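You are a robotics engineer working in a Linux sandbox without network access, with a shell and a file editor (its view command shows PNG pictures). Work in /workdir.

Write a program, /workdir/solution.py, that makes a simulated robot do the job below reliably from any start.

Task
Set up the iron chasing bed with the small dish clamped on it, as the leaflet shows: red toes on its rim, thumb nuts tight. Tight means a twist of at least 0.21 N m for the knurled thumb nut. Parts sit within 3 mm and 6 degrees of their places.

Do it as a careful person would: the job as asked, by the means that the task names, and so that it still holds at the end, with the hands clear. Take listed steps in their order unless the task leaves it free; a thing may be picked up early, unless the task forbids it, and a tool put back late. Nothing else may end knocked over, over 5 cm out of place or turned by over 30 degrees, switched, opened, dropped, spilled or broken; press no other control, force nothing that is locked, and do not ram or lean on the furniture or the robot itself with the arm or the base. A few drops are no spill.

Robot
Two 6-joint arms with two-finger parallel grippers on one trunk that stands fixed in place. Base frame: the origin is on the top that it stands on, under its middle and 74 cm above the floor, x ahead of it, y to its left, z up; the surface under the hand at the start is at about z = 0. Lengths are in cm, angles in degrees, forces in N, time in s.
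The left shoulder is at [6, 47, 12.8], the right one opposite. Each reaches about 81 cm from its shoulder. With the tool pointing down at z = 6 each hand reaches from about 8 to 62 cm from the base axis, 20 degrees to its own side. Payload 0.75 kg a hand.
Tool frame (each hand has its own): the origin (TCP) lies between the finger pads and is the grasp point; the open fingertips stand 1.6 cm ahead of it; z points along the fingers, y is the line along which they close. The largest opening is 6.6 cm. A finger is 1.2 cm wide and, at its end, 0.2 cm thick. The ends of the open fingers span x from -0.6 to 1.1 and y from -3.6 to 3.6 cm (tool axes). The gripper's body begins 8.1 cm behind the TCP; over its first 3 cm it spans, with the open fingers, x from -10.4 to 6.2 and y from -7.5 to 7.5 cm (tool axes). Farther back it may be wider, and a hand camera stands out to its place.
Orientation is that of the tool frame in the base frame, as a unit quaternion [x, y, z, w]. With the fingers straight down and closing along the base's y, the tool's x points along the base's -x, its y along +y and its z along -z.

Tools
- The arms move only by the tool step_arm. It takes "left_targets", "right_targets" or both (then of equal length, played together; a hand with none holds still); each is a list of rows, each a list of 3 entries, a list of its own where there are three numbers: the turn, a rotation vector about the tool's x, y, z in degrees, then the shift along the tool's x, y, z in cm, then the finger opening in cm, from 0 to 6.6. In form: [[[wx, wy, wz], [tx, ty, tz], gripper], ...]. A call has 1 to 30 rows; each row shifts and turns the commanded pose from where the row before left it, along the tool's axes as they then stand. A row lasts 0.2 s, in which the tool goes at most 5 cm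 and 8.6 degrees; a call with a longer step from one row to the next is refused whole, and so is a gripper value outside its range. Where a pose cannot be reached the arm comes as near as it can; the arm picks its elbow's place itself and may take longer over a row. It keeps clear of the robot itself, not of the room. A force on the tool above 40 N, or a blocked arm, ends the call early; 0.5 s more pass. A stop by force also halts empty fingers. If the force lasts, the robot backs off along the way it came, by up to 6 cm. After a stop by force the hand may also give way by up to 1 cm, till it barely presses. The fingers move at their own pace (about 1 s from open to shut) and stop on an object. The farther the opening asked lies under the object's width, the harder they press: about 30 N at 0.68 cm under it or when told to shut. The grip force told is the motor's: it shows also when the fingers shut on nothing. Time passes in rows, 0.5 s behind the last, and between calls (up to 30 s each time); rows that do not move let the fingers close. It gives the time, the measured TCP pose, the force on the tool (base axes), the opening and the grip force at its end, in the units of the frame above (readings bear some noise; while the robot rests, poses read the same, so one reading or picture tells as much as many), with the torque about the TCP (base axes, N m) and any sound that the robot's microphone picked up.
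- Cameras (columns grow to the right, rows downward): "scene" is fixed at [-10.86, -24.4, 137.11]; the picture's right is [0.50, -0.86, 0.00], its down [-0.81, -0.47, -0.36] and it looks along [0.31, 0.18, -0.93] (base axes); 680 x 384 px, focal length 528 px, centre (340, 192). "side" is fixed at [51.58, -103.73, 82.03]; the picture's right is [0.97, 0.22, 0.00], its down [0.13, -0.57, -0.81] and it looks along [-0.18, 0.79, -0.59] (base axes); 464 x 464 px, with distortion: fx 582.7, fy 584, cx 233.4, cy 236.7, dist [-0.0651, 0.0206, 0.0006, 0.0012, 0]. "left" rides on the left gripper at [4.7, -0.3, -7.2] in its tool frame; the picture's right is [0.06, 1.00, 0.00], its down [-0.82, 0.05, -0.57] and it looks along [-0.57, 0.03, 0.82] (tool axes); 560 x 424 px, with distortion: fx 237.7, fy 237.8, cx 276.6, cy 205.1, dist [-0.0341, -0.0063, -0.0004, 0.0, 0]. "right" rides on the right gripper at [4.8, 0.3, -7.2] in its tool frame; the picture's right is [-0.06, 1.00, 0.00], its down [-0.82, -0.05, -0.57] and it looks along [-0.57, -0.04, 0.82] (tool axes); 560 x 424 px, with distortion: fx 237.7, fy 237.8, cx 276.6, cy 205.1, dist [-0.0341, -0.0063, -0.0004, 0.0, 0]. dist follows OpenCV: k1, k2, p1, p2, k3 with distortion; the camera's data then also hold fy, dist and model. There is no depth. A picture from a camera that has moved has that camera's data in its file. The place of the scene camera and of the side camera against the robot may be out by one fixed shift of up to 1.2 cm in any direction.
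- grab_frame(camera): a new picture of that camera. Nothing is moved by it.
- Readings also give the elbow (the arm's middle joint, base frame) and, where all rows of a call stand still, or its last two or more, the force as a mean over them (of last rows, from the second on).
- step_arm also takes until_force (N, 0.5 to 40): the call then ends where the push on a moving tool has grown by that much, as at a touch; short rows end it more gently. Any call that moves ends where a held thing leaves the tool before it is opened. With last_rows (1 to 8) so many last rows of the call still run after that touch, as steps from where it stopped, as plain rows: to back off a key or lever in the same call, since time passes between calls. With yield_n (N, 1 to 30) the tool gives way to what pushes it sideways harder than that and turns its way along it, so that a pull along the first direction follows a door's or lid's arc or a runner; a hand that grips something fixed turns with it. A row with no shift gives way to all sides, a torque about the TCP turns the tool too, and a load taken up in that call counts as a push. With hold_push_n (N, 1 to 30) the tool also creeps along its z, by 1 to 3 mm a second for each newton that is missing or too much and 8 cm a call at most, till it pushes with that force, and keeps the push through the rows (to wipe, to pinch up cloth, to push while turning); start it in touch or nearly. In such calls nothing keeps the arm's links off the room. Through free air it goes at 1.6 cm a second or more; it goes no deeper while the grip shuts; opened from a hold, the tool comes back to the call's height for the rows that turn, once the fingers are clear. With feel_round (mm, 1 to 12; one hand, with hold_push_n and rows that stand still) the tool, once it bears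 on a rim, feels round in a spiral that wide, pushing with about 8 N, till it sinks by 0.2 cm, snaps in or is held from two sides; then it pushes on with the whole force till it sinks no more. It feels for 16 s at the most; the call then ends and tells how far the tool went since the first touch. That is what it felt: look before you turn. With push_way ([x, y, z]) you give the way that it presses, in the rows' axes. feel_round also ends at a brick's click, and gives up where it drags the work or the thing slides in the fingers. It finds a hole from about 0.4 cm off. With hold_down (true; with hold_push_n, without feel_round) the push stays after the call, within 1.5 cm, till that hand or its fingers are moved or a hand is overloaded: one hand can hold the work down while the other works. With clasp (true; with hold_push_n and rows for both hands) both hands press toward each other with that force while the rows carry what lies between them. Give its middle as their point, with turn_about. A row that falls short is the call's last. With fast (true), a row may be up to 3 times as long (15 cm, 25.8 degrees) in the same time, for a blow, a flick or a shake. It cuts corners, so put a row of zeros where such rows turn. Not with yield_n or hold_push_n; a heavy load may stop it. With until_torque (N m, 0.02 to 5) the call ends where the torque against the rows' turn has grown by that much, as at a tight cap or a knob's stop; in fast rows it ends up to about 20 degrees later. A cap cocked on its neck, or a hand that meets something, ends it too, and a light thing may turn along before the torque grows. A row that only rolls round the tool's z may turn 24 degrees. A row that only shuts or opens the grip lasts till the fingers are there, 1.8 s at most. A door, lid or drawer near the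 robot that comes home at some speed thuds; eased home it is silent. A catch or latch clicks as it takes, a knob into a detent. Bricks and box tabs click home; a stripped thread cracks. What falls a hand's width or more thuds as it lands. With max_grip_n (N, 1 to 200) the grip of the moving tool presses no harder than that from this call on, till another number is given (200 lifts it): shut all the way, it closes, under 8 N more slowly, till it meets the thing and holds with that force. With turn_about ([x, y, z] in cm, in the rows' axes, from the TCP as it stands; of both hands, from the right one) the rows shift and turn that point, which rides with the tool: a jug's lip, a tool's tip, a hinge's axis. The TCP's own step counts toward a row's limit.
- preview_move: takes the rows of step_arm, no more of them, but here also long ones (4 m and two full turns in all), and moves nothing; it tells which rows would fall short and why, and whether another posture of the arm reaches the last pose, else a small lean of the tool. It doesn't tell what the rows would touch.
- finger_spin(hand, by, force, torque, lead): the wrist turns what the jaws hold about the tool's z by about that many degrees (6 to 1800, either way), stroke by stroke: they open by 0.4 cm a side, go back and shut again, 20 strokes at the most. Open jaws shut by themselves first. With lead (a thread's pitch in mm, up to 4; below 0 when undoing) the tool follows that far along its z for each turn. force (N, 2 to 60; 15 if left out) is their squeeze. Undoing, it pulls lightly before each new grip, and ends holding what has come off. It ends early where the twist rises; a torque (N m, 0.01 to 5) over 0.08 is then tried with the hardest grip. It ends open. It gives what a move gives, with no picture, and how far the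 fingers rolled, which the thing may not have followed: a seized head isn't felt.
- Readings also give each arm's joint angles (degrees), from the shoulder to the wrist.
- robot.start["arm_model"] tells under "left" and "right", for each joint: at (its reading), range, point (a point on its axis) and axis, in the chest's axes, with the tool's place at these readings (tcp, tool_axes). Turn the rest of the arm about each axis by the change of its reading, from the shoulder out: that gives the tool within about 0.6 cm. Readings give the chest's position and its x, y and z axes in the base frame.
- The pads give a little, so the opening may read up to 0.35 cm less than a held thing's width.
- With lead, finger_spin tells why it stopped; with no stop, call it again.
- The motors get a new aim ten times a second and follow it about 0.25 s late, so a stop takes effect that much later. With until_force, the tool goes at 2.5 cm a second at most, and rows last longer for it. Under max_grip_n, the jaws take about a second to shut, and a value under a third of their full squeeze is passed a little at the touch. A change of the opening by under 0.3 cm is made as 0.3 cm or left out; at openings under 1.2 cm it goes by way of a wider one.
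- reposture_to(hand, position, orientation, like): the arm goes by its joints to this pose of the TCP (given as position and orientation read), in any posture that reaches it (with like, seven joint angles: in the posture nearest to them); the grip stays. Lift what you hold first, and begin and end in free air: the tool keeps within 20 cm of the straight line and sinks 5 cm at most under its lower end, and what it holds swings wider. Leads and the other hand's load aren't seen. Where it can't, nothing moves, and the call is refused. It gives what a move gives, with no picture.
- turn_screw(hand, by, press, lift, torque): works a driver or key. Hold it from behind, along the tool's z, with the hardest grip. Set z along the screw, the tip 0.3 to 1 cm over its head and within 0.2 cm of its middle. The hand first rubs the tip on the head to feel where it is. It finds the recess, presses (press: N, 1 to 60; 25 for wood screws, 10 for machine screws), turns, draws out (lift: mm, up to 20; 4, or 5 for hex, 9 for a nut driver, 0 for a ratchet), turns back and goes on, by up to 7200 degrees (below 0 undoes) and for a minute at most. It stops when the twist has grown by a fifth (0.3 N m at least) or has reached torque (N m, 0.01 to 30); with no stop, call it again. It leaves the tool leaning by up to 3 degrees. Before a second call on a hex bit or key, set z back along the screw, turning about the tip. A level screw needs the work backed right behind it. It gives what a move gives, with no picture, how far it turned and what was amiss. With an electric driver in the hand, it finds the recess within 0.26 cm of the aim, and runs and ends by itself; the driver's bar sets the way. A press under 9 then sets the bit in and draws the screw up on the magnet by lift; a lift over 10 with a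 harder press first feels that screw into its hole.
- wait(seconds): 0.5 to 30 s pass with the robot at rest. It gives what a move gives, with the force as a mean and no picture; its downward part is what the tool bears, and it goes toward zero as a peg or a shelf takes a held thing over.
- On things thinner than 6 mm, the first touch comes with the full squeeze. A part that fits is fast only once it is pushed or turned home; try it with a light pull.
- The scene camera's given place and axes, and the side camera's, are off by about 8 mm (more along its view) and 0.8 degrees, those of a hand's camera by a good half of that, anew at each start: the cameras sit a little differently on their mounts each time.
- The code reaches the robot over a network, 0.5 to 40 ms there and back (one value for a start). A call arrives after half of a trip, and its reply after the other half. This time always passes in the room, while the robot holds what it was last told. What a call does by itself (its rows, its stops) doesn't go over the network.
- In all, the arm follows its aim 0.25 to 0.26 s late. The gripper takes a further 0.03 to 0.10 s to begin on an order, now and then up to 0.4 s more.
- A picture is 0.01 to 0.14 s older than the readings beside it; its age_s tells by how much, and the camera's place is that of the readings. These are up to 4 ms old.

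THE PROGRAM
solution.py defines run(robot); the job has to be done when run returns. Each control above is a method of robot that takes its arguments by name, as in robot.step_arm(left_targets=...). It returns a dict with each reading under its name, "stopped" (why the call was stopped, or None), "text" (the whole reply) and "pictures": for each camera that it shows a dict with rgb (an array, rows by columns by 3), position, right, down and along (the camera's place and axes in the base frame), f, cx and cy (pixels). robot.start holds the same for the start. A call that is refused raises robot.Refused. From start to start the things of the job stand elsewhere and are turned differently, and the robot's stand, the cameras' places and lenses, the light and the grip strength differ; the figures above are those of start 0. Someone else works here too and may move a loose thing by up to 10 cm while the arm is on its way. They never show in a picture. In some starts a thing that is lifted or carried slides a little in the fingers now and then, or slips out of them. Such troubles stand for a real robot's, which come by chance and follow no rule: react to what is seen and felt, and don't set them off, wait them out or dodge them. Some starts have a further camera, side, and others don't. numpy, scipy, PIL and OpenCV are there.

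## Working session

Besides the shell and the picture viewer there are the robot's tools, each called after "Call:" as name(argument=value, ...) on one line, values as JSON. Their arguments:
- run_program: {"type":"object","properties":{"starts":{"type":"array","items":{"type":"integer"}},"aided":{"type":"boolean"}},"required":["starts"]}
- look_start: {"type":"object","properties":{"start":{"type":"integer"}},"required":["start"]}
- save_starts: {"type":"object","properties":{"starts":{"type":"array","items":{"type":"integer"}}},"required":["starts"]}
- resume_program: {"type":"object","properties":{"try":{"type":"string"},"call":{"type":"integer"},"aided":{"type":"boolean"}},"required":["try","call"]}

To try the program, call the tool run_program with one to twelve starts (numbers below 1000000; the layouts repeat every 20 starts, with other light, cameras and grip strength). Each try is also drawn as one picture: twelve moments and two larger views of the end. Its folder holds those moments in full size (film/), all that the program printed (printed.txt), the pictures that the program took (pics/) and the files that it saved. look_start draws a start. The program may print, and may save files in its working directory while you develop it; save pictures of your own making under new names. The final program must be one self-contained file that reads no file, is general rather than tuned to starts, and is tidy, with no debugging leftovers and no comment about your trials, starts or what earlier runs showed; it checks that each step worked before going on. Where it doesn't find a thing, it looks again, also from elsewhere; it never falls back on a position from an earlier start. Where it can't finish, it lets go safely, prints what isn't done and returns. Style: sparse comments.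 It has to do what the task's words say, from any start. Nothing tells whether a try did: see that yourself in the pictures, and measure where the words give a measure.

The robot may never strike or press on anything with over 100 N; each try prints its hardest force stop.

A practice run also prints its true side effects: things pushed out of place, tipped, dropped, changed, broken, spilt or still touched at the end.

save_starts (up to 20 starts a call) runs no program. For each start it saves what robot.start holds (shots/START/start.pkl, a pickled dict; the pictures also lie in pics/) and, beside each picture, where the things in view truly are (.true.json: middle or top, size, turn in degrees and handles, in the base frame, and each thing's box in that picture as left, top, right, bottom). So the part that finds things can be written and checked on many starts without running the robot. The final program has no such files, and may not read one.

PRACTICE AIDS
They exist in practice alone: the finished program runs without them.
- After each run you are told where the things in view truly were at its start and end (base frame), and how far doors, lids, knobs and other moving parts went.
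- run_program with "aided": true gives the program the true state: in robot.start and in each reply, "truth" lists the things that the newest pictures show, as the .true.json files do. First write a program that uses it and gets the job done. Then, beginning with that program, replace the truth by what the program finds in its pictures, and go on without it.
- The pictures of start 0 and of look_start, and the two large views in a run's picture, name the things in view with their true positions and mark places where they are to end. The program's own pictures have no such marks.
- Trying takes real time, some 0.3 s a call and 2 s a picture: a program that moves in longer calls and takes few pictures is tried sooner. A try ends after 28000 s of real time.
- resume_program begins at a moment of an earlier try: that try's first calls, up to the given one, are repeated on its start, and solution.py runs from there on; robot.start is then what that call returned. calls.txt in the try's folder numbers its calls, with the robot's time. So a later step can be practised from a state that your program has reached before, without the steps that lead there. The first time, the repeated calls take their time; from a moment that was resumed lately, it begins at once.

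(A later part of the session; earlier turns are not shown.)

```bash
cd /workdir; wc -l dev/src/*.py; cat /tmp/b1.py; tail -n 120 runs/024_start322/log.txt | cut -c1-220
```

```text
  106 dev/src/a_geo.py
  116 dev/src/b_shapes.py
  151 dev/src/c_view.py
  188 dev/src/d_arm.py
   86 dev/src/e_calib.py
  109 dev/src/f_parts.py
  168 dev/src/g_room.py
  117 dev/src/h_find.py
   83 dev/src/i_plan.py
  215 dev/src/j_scout.py
  368 dev/src/k_job.py
 1707 total
import sys,types,pickle,glob,time; sys.path.insert(0,'/workdir/dev')
from core import *
np.set_printoptions(precision=2,suppress=True,linewidth=190)
class Ref(Exception): pass
def rep(**k): raise Ref()
def load(folder):
    L=pickle.load(open(f'/workdir/runs/{folder}/log.pkl','rb'))
    job=Job(types.SimpleNamespace(start=L['start'],Refused=Ref,reposture_to=rep))
    files=sorted((f for f in glob.glob(f'/workdir/runs/{folder}/pics/*.png') if not f.split('/')[-1].startswith('000')),key=lambda f:int(f.split('/')[-1].split('_')[0]))
    assert len(files)==len(L['pics'])
    def state(name):
        st=L['states'][name]
        for a,d in zip(job.arms,st['arms']): a.__dict__.update(d)
        r=job.room; r.floor=0; r.bed,r.board,r.leaflet=st['bed'],st['board'],st['leaflet']; r.sheet.half_width=st['hw']; r.parts=[]
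        for n,pose,placed in st['parts']:
            p=Part([k for k in KINDS if k.name==n][0],pose); p.pose=pose; p.placed=placed; r.parts.append(p)
    def view(i):
        p=L['pics'][i]; return View(getattr(job,p['cam']),dict(p['pic'],rgb=cv2.imread(files[i])[...,::-1]),p['reply'][p['cam']+'_opening'])
    return L,job,state,view
if __name__=='__main__':
  rng=np.random.default_rng(0)
  for folder in sys.argv[1:]:
    L,job,state,view=load(folder)
    for st,tag in (('0','get_bearings'),('6','centre_dish')):
        state(st); idx=[i for i,p in enumerate(L['pics']) if p['tag'].endswith(tag)]; views=[view(i) for i in idx[1:3]]; bed=job.room.bed
        out=[]
        for d in (0,1.5,4,10):
            step=frame(Z*rng.uniform(-25,25)*(d>0),d*radial(rng.uniform(0,360))); old=bed@step
            placed=[types.SimpleNamespace(shape=p.shape,pose=old@inv(bed)@p.pose) for p in job.room.parts if p.placed]; t=time.time()
            b,sh=locate_bed(views,old,placed); e=inv(bed)@b; out.append(f'{d}: sh {sh:.2f} e {length(spot(e)[:2]):.2f} {turn_of(e)[2]:.1f} ({time.time()-t:.0f}s)')
        print(folder,st,' | '.join(out))
    sh=[]
    for i,p in enumerate(L['pics']):
        if p['tag'].endswith('aim/check_load') and 'thread_on' in p['tag'] and i%3==0:
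            sh.append([refit(Bed(),[view(i)],bed@shift(d*radial(rng.uniform(0,360))),(4,3,2,2),(0.1,0.2))[1] for d in (0,0.5,1,3,8)])
    print('  drift shares min',np.min(sh,0),'max',np.max(sh,0))
  207 refit sh 0.61 d [-0.03 -0.03 -0.11]
  212 pick held 1.88 F 33.4
  215 in_hand sh 0.55 d [ 0.06 -0.    0.  ] [-0.1  0.4 -0. ] op 1.88 T[ 0.02 -0.07 -0.04] tilt 1/1
  215 refit sh 0.53 d [ 0.06 -0.04  0.01]
  216 slide miss [-0.06 -0.15 -0.26] z 11.68
  220 settle miss [ 0.   -0.02 -0.13]
  221 slide miss [-0.06  0.03 -0.11] z 10.63
  222 slide miss [ 0.05 -0.05 -0.09] z 9.45
  223 slide miss [ 0.03 -0.04  0.08] z 8.42
  224 slide miss [ 0.02 -0.   -0.11] z 7.03
  225 slide miss [ 0.03 -0.06  0.29] z 5.88
  226 in_hand sh 0.47 d [ 0.01 -0.   -0.01] [-0.2 -0.7 -0. ] op 1.88 T[-0.02 -0.01 -0.  ] tilt 1/0
  226 refit sh 0.53 d [-0.02 -0.04 -0.03]
  229 refit sh 0.51 d [ 0.04 -0.05 -0.02]
  229 misplacement 1 off [ 0.08 -0.12 -0.01] turn 0.8 sh 0.49 seat-T[-0.1  0.1  0. ] tilt 0/0
== 3 call 229 cpu 33
  237 lie_of pillar [13.26 -1.57  1.01] sh 0.66 T[0.02 0.01 0.11] tilt 91/90
  237 choose pillar right cost 24.0 final False open 3.6 tilt 1->0 from [13.26 -1.57  1.01] to [13.5 -4.5  1. ] q [79. 36. 86.  1. 59. 62.]
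  241 refit sh 0.60 d [ 0.05 -0.01 -0.13]
  246 pick held 1.78 F 33.6
  249 in_hand sh 0.67 d [ 0.05  0.   -0.02] [ 0.  -1.2  0.3] op 1.78 T[-0.04  0.01  0.02] tilt 89/90
  250 settle miss [-0.15  0.1   0.09]
  259 lie_of pillar [13.53 -4.53  1.02] sh 0.60 T[0.03 0.04 0.12] tilt 91/90
  259 choose pillar right cost 23.7 final False open 3.6 tilt 1->0 from [13.53 -4.53  1.02] to [13.5 -4.5  1. ] q [79. 36. 86.  1. 59. 62.]
  263 refit sh 0.58 d [ 0.04  0.   -0.12]
  268 pick held 1.78 F 32.8
  271 in_hand sh 0.64 d [ 0.06 -0.    0.02] [ 0.  -0.8 -0. ] op 1.78 T[-0.04  0.06 -0.04] tilt 89/90
  281 lie_of pillar [13.5  -4.55  0.98] sh 0.61 T[-0.    0.03  0.08] tilt 89/90
  281 choose pillar right cost 23.8 final False open 3.6 tilt 1->0 from [13.5  -4.55  0.98] to [13.5 -4.5  1. ] q [79. 36. 86.  1. 59. 62.]
  285 refit sh 0.56 d [ 0.03  0.03 -0.07]
  290 pick held 1.78 F 33.1
  293 in_hand sh 0.62 d [-0.07  0.    0.01] [ 0.1 -0.   0.3] op 1.78 T[-0.03  0.02 -0.08] tilt 90/90
  303 lie_of pillar [13.54 -4.35  0.98] sh 0.60 T[0.03 0.03 0.08] tilt 91/90
  303 choose pillar right cost 23.8 final False open 3.6 tilt 1->0 from [13.54 -4.35  0.98] to [13.5 -4.5  1. ] q [79. 36. 86.  1. 59. 62.]
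  307 refit sh 0.55 d [ 0.02  0.01 -0.1 ]
  312 pick held 1.78 F 32.6
  315 in_hand sh 0.64 d [ 0.05  0.   -0.  ] [ 0.  -0.3  0.2] op 1.78 T[0.02 0.04 0.  ] tilt 90/90
  325 lie_of pillar [13.51 -4.32  0.98] sh 0.60 T[0.   0.06 0.08] tilt 90/90
  325 choose pillar right cost 23.8 final False open 3.6 tilt 0->0 from [13.51 -4.32  0.98] to [13.5 -4.5  1. ] q [79. 36. 86.  1. 59. 62.]
  329 refit sh 0.57 d [ 0.04  0.01 -0.1 ]
  333 pick held 1.78 F 33.7
  336 in_hand sh 0.64 d [0.04 0.01 0.02] [ 0.1 -0.8  0.5] op 1.78 T[-0.05  0.07 -0.08] tilt 89/90
  346 lie_of pillar [13.56 -4.48  1.01] sh 0.59 T[-0.05 -0.    0.11] tilt 89/90
  346 choose pillar right cost 23.7 final False open 3.6 tilt 1->0 from [13.56 -4.48  1.01] to [13.5 -4.5  1. ] q [79. 36. 86.  1. 59. 62.]
  350 refit sh 0.58 d [ 0.03  0.02 -0.1 ]
  354 pick held 1.78 F 33.5
  357 in_hand sh 0.61 d [ 0.02 -0.    0.01] [ 0.1 -0.7  0.1] op 1.78 T[-0.06  0.05 -0.06] tilt 89/90
  367 lie_of pillar [13.54 -4.39  0.99] sh 0.61 T[ 0.03 -0.01  0.09] tilt 91/90
  367 choose pillar right cost 23.8 final False open 3.6 tilt 1->0 from [13.54 -4.39  0.99] to [13.5 -4.5  1. ] q [79. 36. 86.  1. 59. 62.]
  371 refit sh 0.54 d [ 0.03 -0.01 -0.09]
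  376 pick held 1.78 F 32.9
  379 in_hand sh 0.63 d [ 0.06 -0.    0.  ] [ 0.1 -0.7  0.1] op 1.78 T[-0.03 -0.01 -0.06] tilt 90/89
  389 lie_of pillar [13.48 -4.42  0.98] sh 0.60 T[-0.02  0.05  0.08] tilt 89/90
  389 choose pillar right cost 23.8 final False open 3.6 tilt 1->0 from [13.48 -4.42  0.98] to [13.5 -4.5  1. ] q [79. 36. 86.  1. 59. 62.]
  393 refit sh 0.57 d [ 0.03  0.03 -0.11]
  397 pick held 1.78 F 33.1
  400 in_hand sh 0.62 d [ 0.05  0.01 -0.03] [ 0.  -0.1  0.4] op 1.78 T[-0.02  0.02 -0.07] tilt 90/89
  410 lie_of pillar [13.49 -4.46  0.99] sh 0.60 T[-0.02  0.02  0.09] tilt 89/90
  410 choose pillar right cost 23.7 final False open 3.6 tilt 1->0 from [13.49 -4.46  0.99] to [13.5 -4.5  1. ] q [79. 36. 86.  1. 59. 62.]
  414 refit sh 0.58 d [ 0.02 -0.   -0.13]
  419 pick held 1.78 F 33.1
  422 in_hand sh 0.60 d [ 0.03  0.   -0.12] [0.  0.4 0.1] op 1.78 T[-0.06  0.07 -0.05] tilt 90/90
  432 lie_of pillar [13.5  -4.5   0.98] sh 0.63 T[-0.    0.08  0.08] tilt 91/90
  432 choose pillar right cost 23.8 final False open 3.6 tilt 1->0 from [13.5  -4.5   0.98] to [13.5 -4.5  1. ] q [79. 36. 86.  1. 59. 62.]
  436 refit sh 0.54 d [ 0.04  0.03 -0.12]
  440 pick held 1.78 F 33.6
  443 in_hand sh 0.62 d [-0.    0.   -0.04] [ 0.1 -0.4  0.3] op 1.78 T[ 0.01  0.01 -0.08] tilt 90/89
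  453 lie_of pillar [13.5  -4.43  1.01] sh 0.56 T[-0.01  0.05  0.11] tilt 89/90
  453 choose pillar right cost 23.7 final False open 3.6 tilt 1->0 from [13.5  -4.43  1.01] to [13.5 -4.5  1. ] q [79. 36. 86.  1. 59. 62.]
  457 refit sh 0.56 d [ 0.01  0.03 -0.11]
  463 pick held 1.78 F 33.0
  466 in_hand sh 0.63 d [ 0. -0. -0.] [ 0.1 -0.4  0.2] op 1.78 T[-0.02  0.03 -0.08] tilt 90/90
  476 lie_of pillar [13.5  -4.56  0.99] sh 0.56 T[-0.    0.02  0.09] tilt 90/90
  476 choose pillar right cost 23.8 final False open 3.6 tilt 0->0 from [13.5  -4.56  0.99] to [13.5 -4.5  1. ] q [79. 36. 86.  1. 59. 62.]
  480 refit sh 0.59 d [ 0.03  0.03 -0.09]
  485 pick held 1.78 F 33.1
  488 in_hand sh 0.61 d [ 0.07 -0.    0.02] [ 0.  -0.2  0. ] op 1.78 T[ 0.01  0.08 -0.08] tilt 90/90
  498 lie_of pillar [13.47 -4.46  1.04] sh 0.53 T[-0.03  0.01  0.14] tilt 90/90
  498 choose pillar right cost 23.7 final False open 3.6 tilt 0->0 from [13.47 -4.46  1.04] to [13.5 -4.5  1. ] q [79. 36. 86.  1. 59. 62.]
  502 refit sh 0.62 d [ 0.03 -0.   -0.14]
  508 pick held 1.78 F 33.6
  511 in_hand sh 0.64 d [0.08 0.   0.01] [ 0.  -0.8  0.1] op 1.78 T[ 0.04  0.07 -0.08] tilt 90/90
  521 lie_of pillar [13.48 -4.39  0.97] sh 0.58 T[-0.03 -0.01  0.07] tilt 89/90
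  521 choose pillar right cost 23.8 final False open 3.6 tilt 1->0 from [13.48 -4.39  0.97] to [13.5 -4.5  1. ] q [79. 36. 86.  1. 59. 62.]
  525 refit sh 0.55 d [ 0.02  0.02 -0.07]
  529 pick held 1.78 F 32.4
  532 in_hand sh 0.64 d [0.03 0.   0.01] [ 0.1 -0.4  0.3] op 1.78 T[ 0.03 -0.03 -0.08] tilt 90/90
  542 lie_of pillar [13.51 -4.51  0.94] sh 0.62 T[ 0.   -0.03  0.04] tilt 90/90
  542 choose pillar right cost 24.1 final False open 3.6 tilt 0->0 from [13.51 -4.51  0.94] to [13.5 -4.5  1. ] q [79. 36. 86.  1. 59. 62.]
  546 refit sh 0.60 d [ 0.02  0.02 -0.06]
  550 pick held 1.78 F 33.2
  553 in_hand sh 0.68 d [ 0.07  0.   -0.  ] [ 0.  -0.8  0.3] op 1.78 T[-0.05  0.01 -0.03] tilt 89/90
  563 lie_of pillar [13.57 -4.38  1.  ] sh 0.59 T[-0.04 -0.    0.1 ] tilt 89/90
  563 choose pillar right cost 23.7 final False open 3.6 tilt 1->0 from [13.57 -4.38  1.  ] to [13.5 -4.5  1. ] q [79. 36. 86.  1. 59. 62.]
  567 refit sh 0.59 d [ 0.    0.02 -0.14]
  573 pick held 1.78 F 32.8
  576 in_hand sh 0.62 d [ 0.04  0.   -0.08] [ 0.  -0.4  0.2] op 1.78 T[ 0.01  0.   -0.08] tilt 90/90
  587 lie_of pillar [13.56 -4.35  1.02] sh 0.56 T[-0.05  0.03  0.12] tilt 91/90
  587 choose pillar right cost 23.7 final False open 3.6 tilt 1->0 from [13.56 -4.35  1.02] to [13.5 -4.5  1. ] q [79. 36. 86.  1. 59. 62.]
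  591 refit sh 0.60 d [ 0.04  0.04 -0.12]
  595 pick held 1.78 F 32.7
  598 in_hand sh 0.63 d [ 0.05 -0.01 -0.  ] [ 0.1 -0.5  0.1] op 1.78 T[-0.01  0.04  0.02] tilt 90/90
  608 lie_of pillar [13.55 -4.49  0.99] sh 0.62 T[-0.05 -0.01  0.09] tilt 89/90
  608 choose pillar right cost 23.7 final False open 3.6 tilt 1->0 from [13.55 -4.49  0.99] to [13.5 -4.5  1. ] q [79. 36. 86.  1. 59. 62.]
  612 refit sh 0.58 d [ 0.05  0.03 -0.1 ]
  616 pick held 1.78 F 33.3
  619 in_hand sh 0.64 d [ 0.06  0.   -0.02] [ 0.  -0.8  0.2] op 1.78 T[-0.    0.04 -0.01] tilt 89/90
  620 settle miss [-0.14 -0.14  0.  ]
  629 lie_of pillar [13.61 -4.42  0.99] sh 0.57 T[0.   0.06 0.09] tilt 89/90
  629 choose pillar right cost 23.8 final False open 3.6 tilt 1->0 from [13.61 -4.42  0.99] to [13.5 -4.5  1. ] q [79. 36. 86.  1. 59. 62.]
  633 refit sh 0.60 d [ 0.05  0.   -0.11]
  639 pick held 1.78 F 32.9
  642 in_hand sh 0.63 d [ 0.04  0.   -0.  ] [ 0.  -0.6  0.3] op 1.78 T[-0.01  0.02 -0.11] tilt 90/90
  652 lie_of pillar [13.52 -4.46  0.96] sh 0.60 T[0.02 0.02 0.06] tilt 89/90
  652 choose pillar right cost 23.9 final False open 3.6 tilt 1->0 from [13.52 -4.46  0.96] to [13.5 -4.5  1. ] q [79. 36. 86.  1. 59. 62.]
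  656 refit sh 0.55 d [ 0.02  0.01 -0.04]
  663 pick held 1.78 F 33.0
  666 in_hand sh 0.63 d [ 0.04 -0.    0.03] [ 0.  -0.3 -0. ] op 1.78 T[-0.03 -0.03 -0.02] tilt 90/90
NOT FINISHED a pillar could not be put in place
== end call 672 cpu 190
```

```bash
cd /workdir; cat dev/src/i_plan.py dev/src/f_parts.py
```

```text
# ---------------------------------------------------------------- planning

class Move:
    """One pick and place. pick and grasp are the tool's pose on the part as it lies and as it is to lie."""

    def __init__(self, cost, arm, part, pick, opening, index, goal, final):
        self.cost, self.arm, self.part, self.pick, self.opening = cost, arm, part, pick, float(opening)
        self.grasp, self.width, self.goal, self.final = part.kind.grasps[index], part.kind.widths[index], goal, final
        self.origin, self.held = part.pose, self.width


def free_places(room, arms, part):
    """A few level spots, clear of everything and handy for the arms, with their costs."""
    r = max(part.shape.radius, 1.8)
    spots = grid(np.arange(9, 46, 1.5), np.arange(-30, 38, 1.5), [0.0])
    spots[:, 2] = room.ground(spots)
    level = np.ptp(room.ground(spots[:, None] + (r + 1.5) * radial(np.arange(0, 360, 30))), axis=1) == 0
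    things = room.fixed + [(Bed.disc, room.bed)] + [(p.shape, p.pose) for p in room.parts if p is not part]
    gap = np.min([apart(spots, spot(pose)) - shape.radius for shape, pose in things]
                 + [room.sheet.gap(apply(inv(room.leaflet), spots))], 0) - r
    cost = (np.maximum(6 - gap, 0) / 2) ** 2 + apart(spots, spot(part.pose)) / 30
    for arm in arms:
        cost += (np.maximum(abs(apart(spots, arm.shoulder) - 42) - 11, 0) / 3.5) ** 2
    cost[(gap < 1.2) | ~level] = np.inf
    places = []
    while len(places) < 4 and cost.min() < np.inf:
        places.append((spots[cost.argmin()], cost.min()))
        cost[apart(spots, places[-1][0]) < 5] = np.inf
    return places


def plan(room, arms, arm, part, seat):
    """The cheapest move by which this arm takes the part to its seat, or else a stage nearer to it."""
    kind = part.kind
    picks = pairs(part.pose @ kind.turns, kind.grasps)
    openings = [np.minimum(np.tile(kind.widths, len(kind.turns)) + margin, WIDE) for margin in (1.6, 0.7)]
    askew = ((picks[:, 2, 1] - np.tile(kind.grasps[:, 2, 1], len(kind.turns))) / 0.3) ** 2
    spare = abs(arm.solve(picks)[0][:, None] - arm.LIMITS).min((1, 2))
    strained = (np.maximum(6 - spare, 0) / 2.5) ** 2
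    cost = np.array([room.cost(arm, picks, opening, part, backs=(0, 3.5)) + askew + strained + 2 * i
                     for i, opening in enumerate(openings)]).reshape(-1, len(kind.grasps))
    best, pick_cost = cost.argmin(0), cost.min(0) + kind.costs
    pitch = angle(kind.grasps[:, :3, 2], -Z)

    def costs_at(hand, goals, rows, rise=0.0):
        tools = pairs(goals, kind.grasps[rows])
        opening = np.tile(np.minimum(kind.widths[rows] + 0.8, WIDE), len(goals))
        total = room.cost(hand, tools, opening, part, backs=(0, 3))
        q, ok = hand.solve(shift(rise * Z) @ tools)
        total += np.where(ok, (np.maximum(30 - q[:, 2], 0) / 5) ** 2, np.inf)
        return total.reshape(len(goals), -1)

    def onward(hands, goals, usable):
        return np.min([costs_at(hand, goals, np.flatnonzero(usable)).min(1) for hand in hands], 0)

    def towards(goals, usable, extra, rise=0.0):
        rows = np.flatnonzero(usable & (pick_cost < np.inf))
        if len(rows):
            total = costs_at(arm, goals, rows, rise) + pick_cost[rows] + np.reshape(extra, (-1, 1))
            i, j = np.unravel_index(total.argmin(), total.shape)
            k = best[rows[j]] * len(kind.grasps) + rows[j]
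            moves.append(Move(total[i, j], arm, part, inv(part.pose) @ picks[k % len(picks)], np.ravel(openings)[k],
                              rows[j], goals[i], rise > 0))

    moves, goals, rise = [], shift(kind.drop * Z) @ seat @ kind.spins, kind.entry - kind.drop + 1.2
    steep = pitch < (11 if kind is NUT else 31)
    towards(goals, steep, 0, rise)
    if not moves or moves[0].cost > 6:
        last = min(arms, key=lambda hand: costs_at(hand, goals, np.flatnonzero(steep), rise).min())
        for place, extra in free_places(room, {arm, last}, part):
            upright = shift(place - Z * kind.shape.bottom) @ YAWS
            next_pick = onward([last], upright, pitch < 16)
            towards(upright, pitch < 53, 8 + extra + (next_pick.min() if kind.round else next_pick))
            if kind.round and part.pose[2, 2] < 0.6:
                on_edge = pairs(shift(place + Z * kind.shape.radius) @ YAWS @ about(Y, 90), about(Z, [0, 180]))
                next_pick = onward(arms, on_edge, abs(pitch - 45) < 8).reshape(-1, 2).min(1).repeat(2)
                towards(on_edge, abs(pitch - 90) < 46, 19 + 2 * extra + next_pick)
            if part.pose[2, 2] < -0.5:
                inverted = shift(place + Z * kind.shape.top) @ YAWS @ about(Y, 180.0)
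                towards(inverted, pitch > 120, 35 + 3 * extra + onward(arms, inverted, abs(pitch - 131) < 8).min())
    return min((move for move in moves if move.cost < np.inf), key=lambda move: move.cost, default=None)


# ---------------------------------------------------------------- parts

def tilted(*tilts):
    """Orientations of a round part whose axis leans by these angles, in all directions."""
    return np.vstack([about(Z, np.linspace(0, 360, 1 + int(15 * np.sin(np.radians(t))), endpoint=False)) @ about(Y, t)
                      for t in np.array(tilts, float)])


class Kind:
    """A kind of part. Its origin is its middle and z points up once it is assembled.

    It meets what it goes over at entry, and is let go at drop, above its seat. Cues are the colours and
    radii by which its mark stands out, lies the ways it may rest, deck the height of what lies on it.
    """

    def __init__(self, name, shape, holds, cues, lies, entry, drop=0.0, deck=None, flips=False, mark=(0, 0, 0)):
        self.name, self.shape, self.cues, self.lies = name, shape, cues, lies
        self.entry, self.drop, self.deck, self.mark = entry, drop, deck, np.array(mark, float)
        self.round, self.flips = isinstance(shape, Lathe), flips
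        # The share of its edges that a fit has to find, and the turns that leave it looking the same.
        self.sure = 0.28 if shape.radius > 4 else 0.37
        self.spins = YAWS if self.round else YAWS[:1]
        self.turns = pairs(self.spins, about(X, [0.0, 180.0][:1 + flips]))
        # A grasp is the tool's pose on the part; holds give the frame between the pads, width and depths.
        pitches = np.r_[0, 180, [s * p for p in (3, 6, 10, 15, *np.arange(22.5, 136, 7.5), 150, 165) for s in (1, -1)]]
        self.grasps, self.widths, self.costs = map(np.array, zip(*[
            (hold @ DOWN @ about(Y, pitch) @ shift([-ahead, 0, -depth]), width, cost + 0.5 * i)
            for hold, width, ahead, depths, cost in holds for i, depth in enumerate(depths) for pitch in pitches]))

    def loose(self, seat):
        """Where the part comes to rest when it is let go: a nut stays at the start of its thread."""
        return shift(self.drop * Z) @ seat if self is NUT else seat


def both_ways(hold, *rest):
    return [(hold @ about(Z, turn), *rest) for turn in (0, 180)]


STUD_HOLE = 0.55
STAKE = Kind("stake", Lathe([(2.2, -0.8), (2.2, 0.4), (2.05, 0.8)], [(2.05, 0.8), (2.2, -0.8)]),
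             holds=[(shift(-0.1 * Z), 4.4, 0.25, (0.8, 1.15, 1.45), 0)],
             cues=[(-WARMER / 0.1, 1.5, 3.0), (LIGHTER / 0.1, 1.5, 2.9)],
             lies=tilted(0, 14, 27, 45), entry=1.2, deck=0.8)
RING = Kind("ring", Lathe([(4.46, -0.8), (4.46, 0.8)], [(r, z) for r in (4.46, 2.27) for z in (-0.8, 0.8)], bore=2.27),
            holds=both_ways(shift([0, 3.37, 0.45]), 2.2, 0.3, (1.2,), 0),
            cues=[(REDDER / 0.02, 3.6, 5.4), (LIGHTER / 0.05, 3.7, 4.9)],
            lies=tilted(0, 9, 20), entry=1.6, drop=0.9, deck=0.8, flips=True)
PILLAR = Kind("pillar", Lathe([(1.0, -1.8), (1.0, 1.8)], [(r, z, step) for r, step in ((0.98, ANY), (0.32, LIGHTER))
                                                         for z in (-1.8, 1.8)], step=LIGHTER),
              holds=[(shift(0.8 * Z), 2.0, 0.25, (0.5, 0.9, 1.25), 0), (shift(0 * Z), 2.0, 0.25, (0.9, 1.25), 1)],
              cues=[(-LIGHTER / 0.15 - WARMER / 0.15, 0.5, 2.6)],
              lies=tilted(0, 20, 70, 90), entry=STUD_HEIGHT, flips=True)
DISH = Kind("dish", Lathe([(6.4, -1.0), (7.33, 0.65), (7.33, 1.0)], [(7.35, 1.0), (6.83, 1.0), (6.44, -1.0)], bore=6.6),
            holds=both_ways(shift([0, 6.8, 0.3]) @ about(X, -12), 0.6, 0.3, (0.8, 1.1), 0),
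            cues=[(-WARMER / 0.1, 4.5, 6.6)],
            lies=tilted(0, 6, 13), entry=2.0, deck=-0.85)
FINGER = Kind("clamp finger", Slab(
    [(-2.85, -0.99), (1.68, -0.99), (2.85, -0.5), (2.85, 0.5), (1.68, 0.99), (-2.85, 0.99)], -0.45, 0.45,
    [circle(0.37, np.array([x, 0, z]), LIGHTER) for x in (STUD_HOLE, STUD_HOLE - 2.5) for z in (-0.45, 0.45)]
    + [line((1.68, -1, z), (1.68, 1, z), X, WARMER) for z in (-0.45, 0.45)]),
    holds=both_ways(shift(-0.6 * X), 2.0, 0.3, (1.3, 1.5), 0) + both_ways(about(Z, 90), 5.7, 0.3, (1.3, 1.5), 4),
    cues=[(REDDER / 0.15, 0.3, 1.6)], mark=(2.25, 0, 0),
    lies=pairs(about(Z, np.arange(0, 360, 12.0)),
               frame([[0, 0, 0], [0, 15, 0], [0, -15, 0], [30, 0, 0], [-30, 0, 0], [90, 0, 0]])),
    entry=STUD_HEIGHT - 3.6, deck=0.45, flips=True)
NUT = Kind("thumb nut", Lathe([(0.77, -0.85), (0.77, -0.39), (1.39, -0.16), (1.39, 0.75), (1.31, 0.85)],
                              [(1.31, 0.85), (1.39, -0.16), (0.77, -0.85), (0.77, -0.39), (0.33, 0.85, LIGHTER),
                               (0.33, -0.85, LIGHTER)]),
           holds=[(shift(0.33 * Z), 2.78, 0.05, (1.05, 1.3, 1.5), 0)],
           cues=[(BRASSIER / 0.03, 0.85, 2.1), (LIGHTER / 0.15, 0.85, 2.0)],
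           lies=tilted(0, 18, 45, 70, 90, 135, 160, 180), entry=STUD_HEIGHT - 4.5, drop=0.65)
KINDS = {DISH: 1, FINGER: 3, RING: 1, STAKE: 1, PILLAR: 3, NUT: 3}
BOARD = Slab([(-15, -38), (15, -38), (15, 38), (-15, 38)], 0, BOARD_TOP)


class Part:
    def __init__(self, kind, pose):
        self.kind, self.shape, self.placed = kind, kind.shape, False
        self.put(pose)

    def put(self, pose):
        """Takes over a measured pose: the right way up if both ways are alike, and level if nearly so."""
        if self.kind.flips and pose[2, 2] < 0:
            pose = pose @ about(X, 180.0)
        tilt = angle(pose[:3, 2], Z)
        level = abs(np.radians(tilt - 180 * (tilt > 90))) * max(self.shape.radius, 1.4) < 0.13
        if level or self.kind.round:
            tilt = 180.0 * (tilt > 90) if level else tilt
            pose = shift(spot(pose)) @ about(Z, heading(pose[:3, 2 * self.kind.round])) @ about(Y, tilt)
        self.pose = pose

    def covers(self, points, margin=0.0):
        """Whether each point lies within the part as seen from above."""
        if self.kind.round:
            return apart(points, spot(self.pose)) < self.shape.radius + margin
        return self.shape.gap(apply(inv(self.pose), points * [1, 1, 0] + self.pose[2, 3] * Z)) < margin


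def seats(bed):
    """The steps of the leaflet in order: each kind of part and its pose on the bed."""
    studs = bed @ about(Z, [0, 120, 240]) @ shift(STUD_RADIUS * X)
    return [(STAKE, bed @ shift(0.8 * Z)),
            (RING, bed @ shift(0.8 * Z)),
            *[(PILLAR, stud @ shift(1.8 * Z)) for stud in studs],
            (DISH, bed @ shift(2.6 * Z)),
            *[(FINGER, stud @ about(Z, 180) @ shift([-STUD_HOLE, 0, 4.05])) for stud in studs],
            *[(NUT, stud @ shift(5.35 * Z)) for stud in studs]]
```

```bash
cd /workdir; cat dev/src/k_job.py
```

```text
# ---------------------------------------------------------------- the job

class Job(Scout):
    # Where a part that does not go on is tried next: sideways, and turned about its stud.
    PROBES = [(np.zeros(3), 0)] * 2 + [(r * radial(a), t) for r, a, t in zip(
        [0.15] * 5 + [0.3] * 7, np.arange(12) * 144, [3, -3, 0, 6, -6, 0] * 2)]

    def __init__(self, robot):
        super().__init__(robot)
        self.move, self.lost_at, self.steps = None, Z, seats(np.eye(4))

    def lose(self, part, why):
        if part in self.room.parts:
            self.room.parts.remove(part)
        self.lost_at = spot(part.pose)
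        return Trouble(f"the {part.kind.name} {why}")

    def choose(self, kind, seat):
        """Looks closely at a loose part of this kind; gives it and its next move, if it needs one."""
        room = self.room
        loose = [p for p in room.parts if p.kind is kind and not p.placed]
        if not loose:
            self.lost_at = spot(seat)
            raise Trouble(f"no {kind.name} was found")
        for part in sorted(loose, key=lambda p: apart(spot(p.pose), spot(seat))):
            moves = [plan(room, self.arms, arm, part, seat) for arm in self.arms]
            arms = [move.arm for move in sorted(filter(None, moves), key=lambda move: move.cost)]
            for arm in arms or [self.arm_near(spot(part.pose))]:
                pose = self.examine(arm, kind, apply(part.pose, kind.mark[None])[0])
                if pose is None or not room.admits(kind.shape, pose, part):
                    raise self.lose(part, "is no longer where it was")
                part.put(pose)
                over_seat = apart(spot(pose), spot(seat)) < 0.3 and kind is not DISH
                if over_seat and self.is_seated(arm, part, kind.loose(seat)):
                    return part, None
                move = plan(room, self.arms, arm, part, seat)
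                if move:
                    return part, move
        raise self.lose(part, "cannot be gripped where it lies")

    def pick(self, move):
        arm, part = move.arm, move.part
        arm.set_grip(move.opening)
        self.travel(arm, part.pose @ move.pick @ shift(-3.5 * Z), part.pose @ move.pick)
        pose, share = refit(part.shape, [arm.look()], part.pose, (7, 4, 2, 2), (0.2, 1), self.neighbours(part))
        if share < 0.7 * part.kind.sure:
            raise self.lose(part, "has moved")
        part.pose = move.origin = pose
        grasp = pose @ move.pick
        arm.slide(grasp @ shift(-0.8 * Z), 1.2)
        arm.settle(grasp @ shift(-0.8 * Z), 0.12, 0.3, 3)
        arm.slide(grasp, 0.6, free=False)
        arm.settle(grasp, 0.12, 0.15, 2)
        miss = spot(inv(arm.tool()) @ grasp)
        arm.set_grip(0)
        if not -0.45 < arm.opening - move.width < 0.4:
            self.let_go(arm, move.opening)
            raise self.lose(part, "was not gripped")
        arm.load, move.held, self.move = (part, shift(miss * [1, 0, 1]) @ inv(move.grasp)), arm.opening, move
        on_pin = bool(self.room.seats_near(part.kind, spot(part.pose), 1))
        arm.back_off(Z, max(2.5, (part.kind.entry + 0.8) * on_pin))

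    def neighbours(self, part):
        near = [p for p in self.room.parts if p is not part and apart(spot(p.pose), spot(part.pose)) < 14]
        return [(p.shape, p.pose) for p in near]

    def let_go(self, arm, opening):
        arm.set_grip(min(opening, WIDE))
        arm.load = self.move = None
        arm.back_off(-arm.tool()[:3, 2], 4)

    def holds(self, move):
        return move.arm.opening > min(move.held - 0.25, 0.8 * move.held)

    def check_load(self, move):
        """Looks at the held part, which may have slid, and gives its goal as seen from here."""
        arm, part = move.arm, move.part
        held, share = in_hand(arm.look(), part, arm.load[1])
        if not self.holds(move):
            raise Trouble(f"the {part.kind.name} has slipped out")
        if share > 0.28:
            arm.load = part, held
        part.pose = arm.tool() @ arm.load[1]
        if not move.final:
            return move.goal
        drift, bed_seen = self.bed_drift([arm.view], move.goal, part)
        if not bed_seen and part.pose[2, 3] > move.goal[2, 3] + 0.6:
            raise Trouble("the bed is not where it was")
        return shift(drift) @ move.goal

    def aim(self, move):
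        """The tool pose that brings the held part to its goal, leaning a little if the arm needs that."""
        arm, part, goal = move.arm, move.part, self.check_load(move)
        leans, pivot = np.array([0, 1, -1, 2, -2]) * (2 if move.final else 6), shift(spot(arm.load[1]))
        tools = pairs(goal @ part.kind.spins @ inv(arm.load[1]), pivot @ about(Y, leans) @ inv(pivot))
        cost = self.room.cost(arm, shift(0.3 * Z) @ tools, arm.opening + 0.4, part)
        cost += length(turn_of(inv(arm.tool()) @ tools)) / 4 + np.resize([0, 3, 3, 6, 6], len(tools))
        cost[~arm.solve(shift((part.kind.entry - part.kind.drop + 0.5) * move.final * Z) @ tools)[1]] = np.inf
        if cost.min() > 30:
            raise Trouble(f"the {part.kind.name} sits askew in the fingers")
        return tools[cost.argmin()]

    def bed_drift(self, views, seat, part):
        """How far the seat lies from its reckoned place by the bed's edges, and whether the views show them."""
        others = [(p.shape, p.pose) for p in self.room.parts if p.placed or p is part]
        bed, share = refit(Bed(), views, self.room.bed, (4, 3, 2, 2), (0.1, 0.2), others)
        return (spot(bed @ inv(self.room.bed) @ seat) - spot(seat)) * (share > 0.25), share > 0.2

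    def set_down(self, move):
        arm = move.arm
        self.travel(arm, shift(2 * Z) @ move.goal @ inv(arm.load[1]))
        self.release_at(move, self.aim(move))

    def release_at(self, move, tool):
        arm = move.arm
        arm.slide(shift(0.6 * Z) @ tool, 0.8)
        arm.settle(shift(0.6 * Z) @ tool, 0.3, 0.2, 2)
        arm.slide(shift(-0.25 * Z) @ tool, 0.3, free=False)
        move.part.put(arm.tool() @ arm.load[1])
        self.let_go(arm, move.width + 1.2)

    def descend(self, arm, tool, height, entry):
        """Lowers the tool step by step from this height over its goal; gives the height that it got to."""
        for depth in [*np.arange(height - 0.9, 0.2, -1.2), -0.33]:
            arm.slide(shift(depth * Z) @ tool, 0.3, free=False)
            height = min((spot(arm.tool()) - spot(tool))[2], entry)
            if apart(spot(arm.tool()), spot(tool)) > 0.6:
                return entry
            if height > depth + 0.62:
                return height
        return 0.0

    def thread_on(self, move):
        """Lowers the held part onto its seat, and probes around where it catches on the way."""
        arm, part, kind = move.arm, move.part, move.part.kind
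        entry = height = kind.entry - kind.drop
        self.travel(arm, shift((entry + 1.2) * Z) @ move.goal @ inv(arm.load[1]))
        stud = shift(apply(move.goal, STUD_HOLE * X[None])[0])
        for sideways, turn in self.PROBES:
            tool = shift(sideways) @ stud @ about(Z, turn * (not kind.round)) @ inv(stud) @ self.aim(move)
            above, clear = shift((height + 0.3) * Z) @ tool, height > entry - 0.4
            if not arm.solve(above)[1]:
                continue
            if clear and length(turn_of(inv(arm.tool()) @ above)) > 4:
                arm.back_off(Z, 0.8)
            arm.slide(above, 0.6, free=clear)
            if clear and arm.settle(above, 0.05, 0.15) > 0.15:
                continue
            height = self.descend(arm, tool, height, entry)
            if height < 0.45:
                off = spot(self.check_load(move)) - spot(part.pose)
                height = entry if length(off[:2]) > 0.4 else min(-off[2], entry)
                if height < min(0.5, 0.6 * entry):
                    return
            arm.back_off(Z, height + 0.5 - (spot(arm.tool()) - spot(tool))[2])
        raise Trouble(f"the {kind.name} does not go onto its seat")

    def misplacement(self, views, part, seat):
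        """How far the part lies from its seat in these views: the shift, the turn, and the fit's share."""
        pose, share = refit(part.shape, views, part.pose, (7, 4, 2, 2), (0.3, 3), self.neighbours(part))
        turn = angle(pose[:3, 2], Z) if part.kind.round else length(turn_of(inv(seat) @ pose))
        drift, bed_seen = self.bed_drift(views, seat, part)
        return spot(pose) - spot(seat) - drift, turn, share * bed_seen

    def is_seated(self, arm, part, seat):
        """Checks the part from where the hand is and, if that leaves doubt, from two more sides."""
        for closer in (False, True):
            views = self.close_views(arm, spot(seat), 15 + part.shape.radius) if closer else [arm.look()]
            off, turn, share = self.misplacement(views or [arm.view], part, seat)
            if share > part.kind.sure - 0.05 * closer and length(off) < 0.28 and turn < 5.5:
                return True
        return False

    def centre_dish(self, arm, dish, seat, tool):
        """Takes the dish by its rim again, where the tool let go of it, and shifts it until it is centred."""
        for attempt in range(6):
            views = self.close_views(arm, spot(seat), 22, 3)
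            off, turn, share = self.misplacement(views or [arm.view], dish, seat)
            if share < DISH.sure or turn > 4 or length(off) > 1:
                return False
            if length(off[:2]) < 0.1 + 0.02 * attempt:
                return True
            arm.grip, off[2] = 2.0, 0
            self.travel(arm, tool @ shift(-3 * Z))
            arm.slide(tool @ shift(-0.8 * Z))
            arm.settle(tool, 0.08, 0.12, 4)
            along = tool[:3, 0] * ((spot(arm.tool()) - spot(tool)) @ tool[:3, 0])
            arm.set_grip(0)
            arm.settle(shift(along - off) @ tool, 0.04, 0.3, 6)
            tool = arm.tool()
            self.let_go(arm, 1.8)
        return False

    def twist(self, arm):
        """Winds the wrist up in small steps and gives the twist that the nut took before it or the fingers gave."""
        twists, best, start = [0.0], 0.0, arm.q[5]
        while best < FIRM and arm.q[5] - start < 36 and len(twists) < 24 and sum(t > 0.2 for t in twists) < 8:
            if arm.roll(1.4 if twists[-1] > 0.12 else 2.8, rest=3):
                break
            twists.append(-np.dot(arm.reply[arm.side + "_moment"], arm.tool()[:3, 2]))
            best = max(best, np.mean(twists[-2:]))
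            if best > 0.2 and np.mean(twists[-2:]) < best - 0.06:
                break
        return best

    def reach_nut(self, nut, seat):
        """Sets the handier hand round the nut; gives the arm, the tool's place and how far it can roll either way."""
        options = []
        for arm in self.arms:
            for lean, span in ((0, 140), (0, 100), (2, 120), (4, 80), (6, 60), (9, 45), (12, 35)):
                hold = about(Z, heading(spot(seat) - arm.shoulder)) @ about(Y, -lean) @ DOWN @ shift(-1.45 * Z)
                tools = shift(spot(seat)) @ hold @ about(Z, np.linspace(-span, span, 15))
                cost = self.room.cost(arm, tools, 3.8, nut, comfort=0.1, backs=(0, 2.5)).max()
                options.append((cost + 0.5 * lean + 280 / span + (arm is not self.busy), arm, hold, span))
        cost, arm, hold, span = min(options, key=lambda option: option[0])
        if cost == np.inf:
            raise Trouble("neither hand can turn a thumb nut")
        arm.grip = 3.8
        self.travel(arm, shift(spot(seat)) @ hold @ shift(-2.5 * Z))
        pose, share = refit(nut.shape, [arm.look()], nut.pose, (7, 4, 2, 2), (0.2, 1), self.neighbours(nut))
        tool = shift(spot(seat) + (spot(pose) - spot(seat)) * [1, 1, 0] * (share > NUT.sure)) @ hold
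        if arm.settle(tool @ shift(-2.2 * Z), 0.15, 0.35) > 0.3:
            raise Trouble("the hand does not settle over a thumb nut")
        arm.slide(tool, 0.5, free=False)
        return arm, spot(tool), span

    def tighten(self, nut, seat):
        """Runs the nut down in long strokes; once it is snug, twists it with the middle of the pads."""
        arm, place, span = self.reach_nut(nut, seat)
        snug, twists = False, []
        for _ in range(int(2200 / span) + 5):
            arm.settle(shift(place - spot(arm.tool())) @ arm.tool(), 0.4, 0.3, 2)
            arm.roll((-18 + 11 * (1 - len(twists) % 3) if snug else -span) - arm.q[5] - arm.errors[5])
            arm.settle(shift(place - spot(arm.tool())) @ arm.tool() @ shift(-0.3 * snug * X), 0.12, 0.15, 4)
            arm.set_grip(0)
            if abs(arm.opening - 2.6) > 0.4:
                raise Trouble("the fingers have missed a thumb nut")
            if snug:
                twists.append(self.twist(arm))
                if max(twists) >= (FIRM if len(twists) < 4 else ENOUGH):
                    return
                snug = twists[-1] > 0.13
            else:
                snug = arm.roll(2 * span, 12, 2, until_torque=0.2)
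            arm.set_grip(3.8)
        raise Trouble("a thumb nut does not draw tight")

    def fasten(self, nut, place):
        for _ in range(4):
            seat = self.room.bed @ place
            try:
                self.tighten(nut, seat)
                self.let_go(self.busy, 3.8)
                nut.pose = seat
                if self.is_seated(self.busy, nut, seat):
                    return
            except Trouble as trouble:
                print(trouble)
                self.let_go(self.busy, 3.8)
            self.check_bed()
        raise Trouble("a thumb nut could not be tightened")

    def seat(self, move, seat):
        arm, part = move.arm, move.part
        self.thread_on(move)
        tool, part.pose = arm.tool(), seat
        self.let_go(arm, move.width + 1.0)
        if not (self.centre_dish(arm, part, seat, tool) if part.kind is DISH else self.is_seated(arm, part, seat)):
            raise self.lose(part, "does not sit right")

    def put_back(self):
        """Returns a held part to where it was taken from, or notes it as lost if the hand is empty."""
        if not self.move:
            return
        move, arm, part = self.move, self.move.arm, self.move.part
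        arm.set_grip(0)
        part.pose = arm.tool() @ arm.load[1]
        if not self.holds(move):
            self.lose(part, "fell")
            arm.load = self.move = None
            return
        if move.final and apart(spot(part.pose), spot(move.goal)) < 1:
            arm.back_off(Z, max(move.goal[2, 3] + part.kind.entry + 1 - part.pose[2, 3], 0.5))
        tool = move.origin @ move.pick
        tool = shift(Z * max(-self.headroom(tool), 0)) @ tool
        self.travel(arm, shift(2 * Z) @ tool)
        self.release_at(move, tool)

    def put_down(self):
        """The last resort for a held part: it is set down right below the hand."""
        if self.move:
            tool = self.move.arm.tool()
            self.release_at(self.move, shift(-Z * self.headroom(tool)) @ tool)

    def headroom(self, tool):
        """How high the held part is above the ground with the tool at this pose."""
        hull = apply(tool @ self.move.arm.load[1], self.move.part.shape.hull)
        return (hull[:, 2] - self.room.ground(hull)).min()

    def recover(self):
        """After a trouble: empties the hand and finds again whatever is lost."""
        arm = self.busy
        over_bed = apart(spot(arm.tool()), spot(self.room.bed)) < 15
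        self.put_back()
        arm.back_off(Z, 2)
        if over_bed:
            self.check_bed()
        self.search(self.lost_at)

    def install(self, kind, place):
        """Brings one part to its seat, by way of the table where it has to be turned or handed over."""
        troubles = []
        while len(troubles) < 20 and sum(troubles) < 9:
            try:
                if any(troubles[-1:]):
                    self.recover()
                seat = self.room.bed @ place
                part, move = self.choose(kind, seat)
                if move:
                    self.pick(move)
                    if not move.final:
                        self.set_down(move)
                        troubles.append(False)
                        continue
                    self.seat(move, kind.loose(seat))
                part.pose, part.placed = kind.loose(seat), True
                return part
            except Trouble as trouble:
                print(trouble)
                troubles.append(True)
        raise Trouble(f"a {kind.name} could not be put in place")

    def assemble(self):
        self.take_stock(views=self.get_bearings())
        while self.steps:
            self.complete(*self.steps[0])
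            self.steps.pop(0)

    def complete(self, kind, place):
        part = self.install(kind, place)
        if kind is NUT:
            self.fasten(part, place)

    def withdraw(self):
        for attempt in (1, 2, 3):
            try:
                for arm in sorted(self.arms, key=lambda a: a is not self.busy):
                    self.park(arm)
                return
            except Trouble as trouble:
                print(trouble)
                self.busy.back_off(Z, 3 * attempt)
        raise Trouble("the hands could not be parked")


def run(robot):
    job = Job(robot)
    for stage in (job.assemble, job.put_back, job.put_down, job.withdraw):
        try:
            stage()
        except (Trouble, robot.Refused) as trouble:
            print(f"Giving up: {trouble}")
    if job.steps:
        print("Not done: " + ", ".join(kind.name for kind, _ in job.steps))
    else:
        print("The dish is clamped on the bed.")
```

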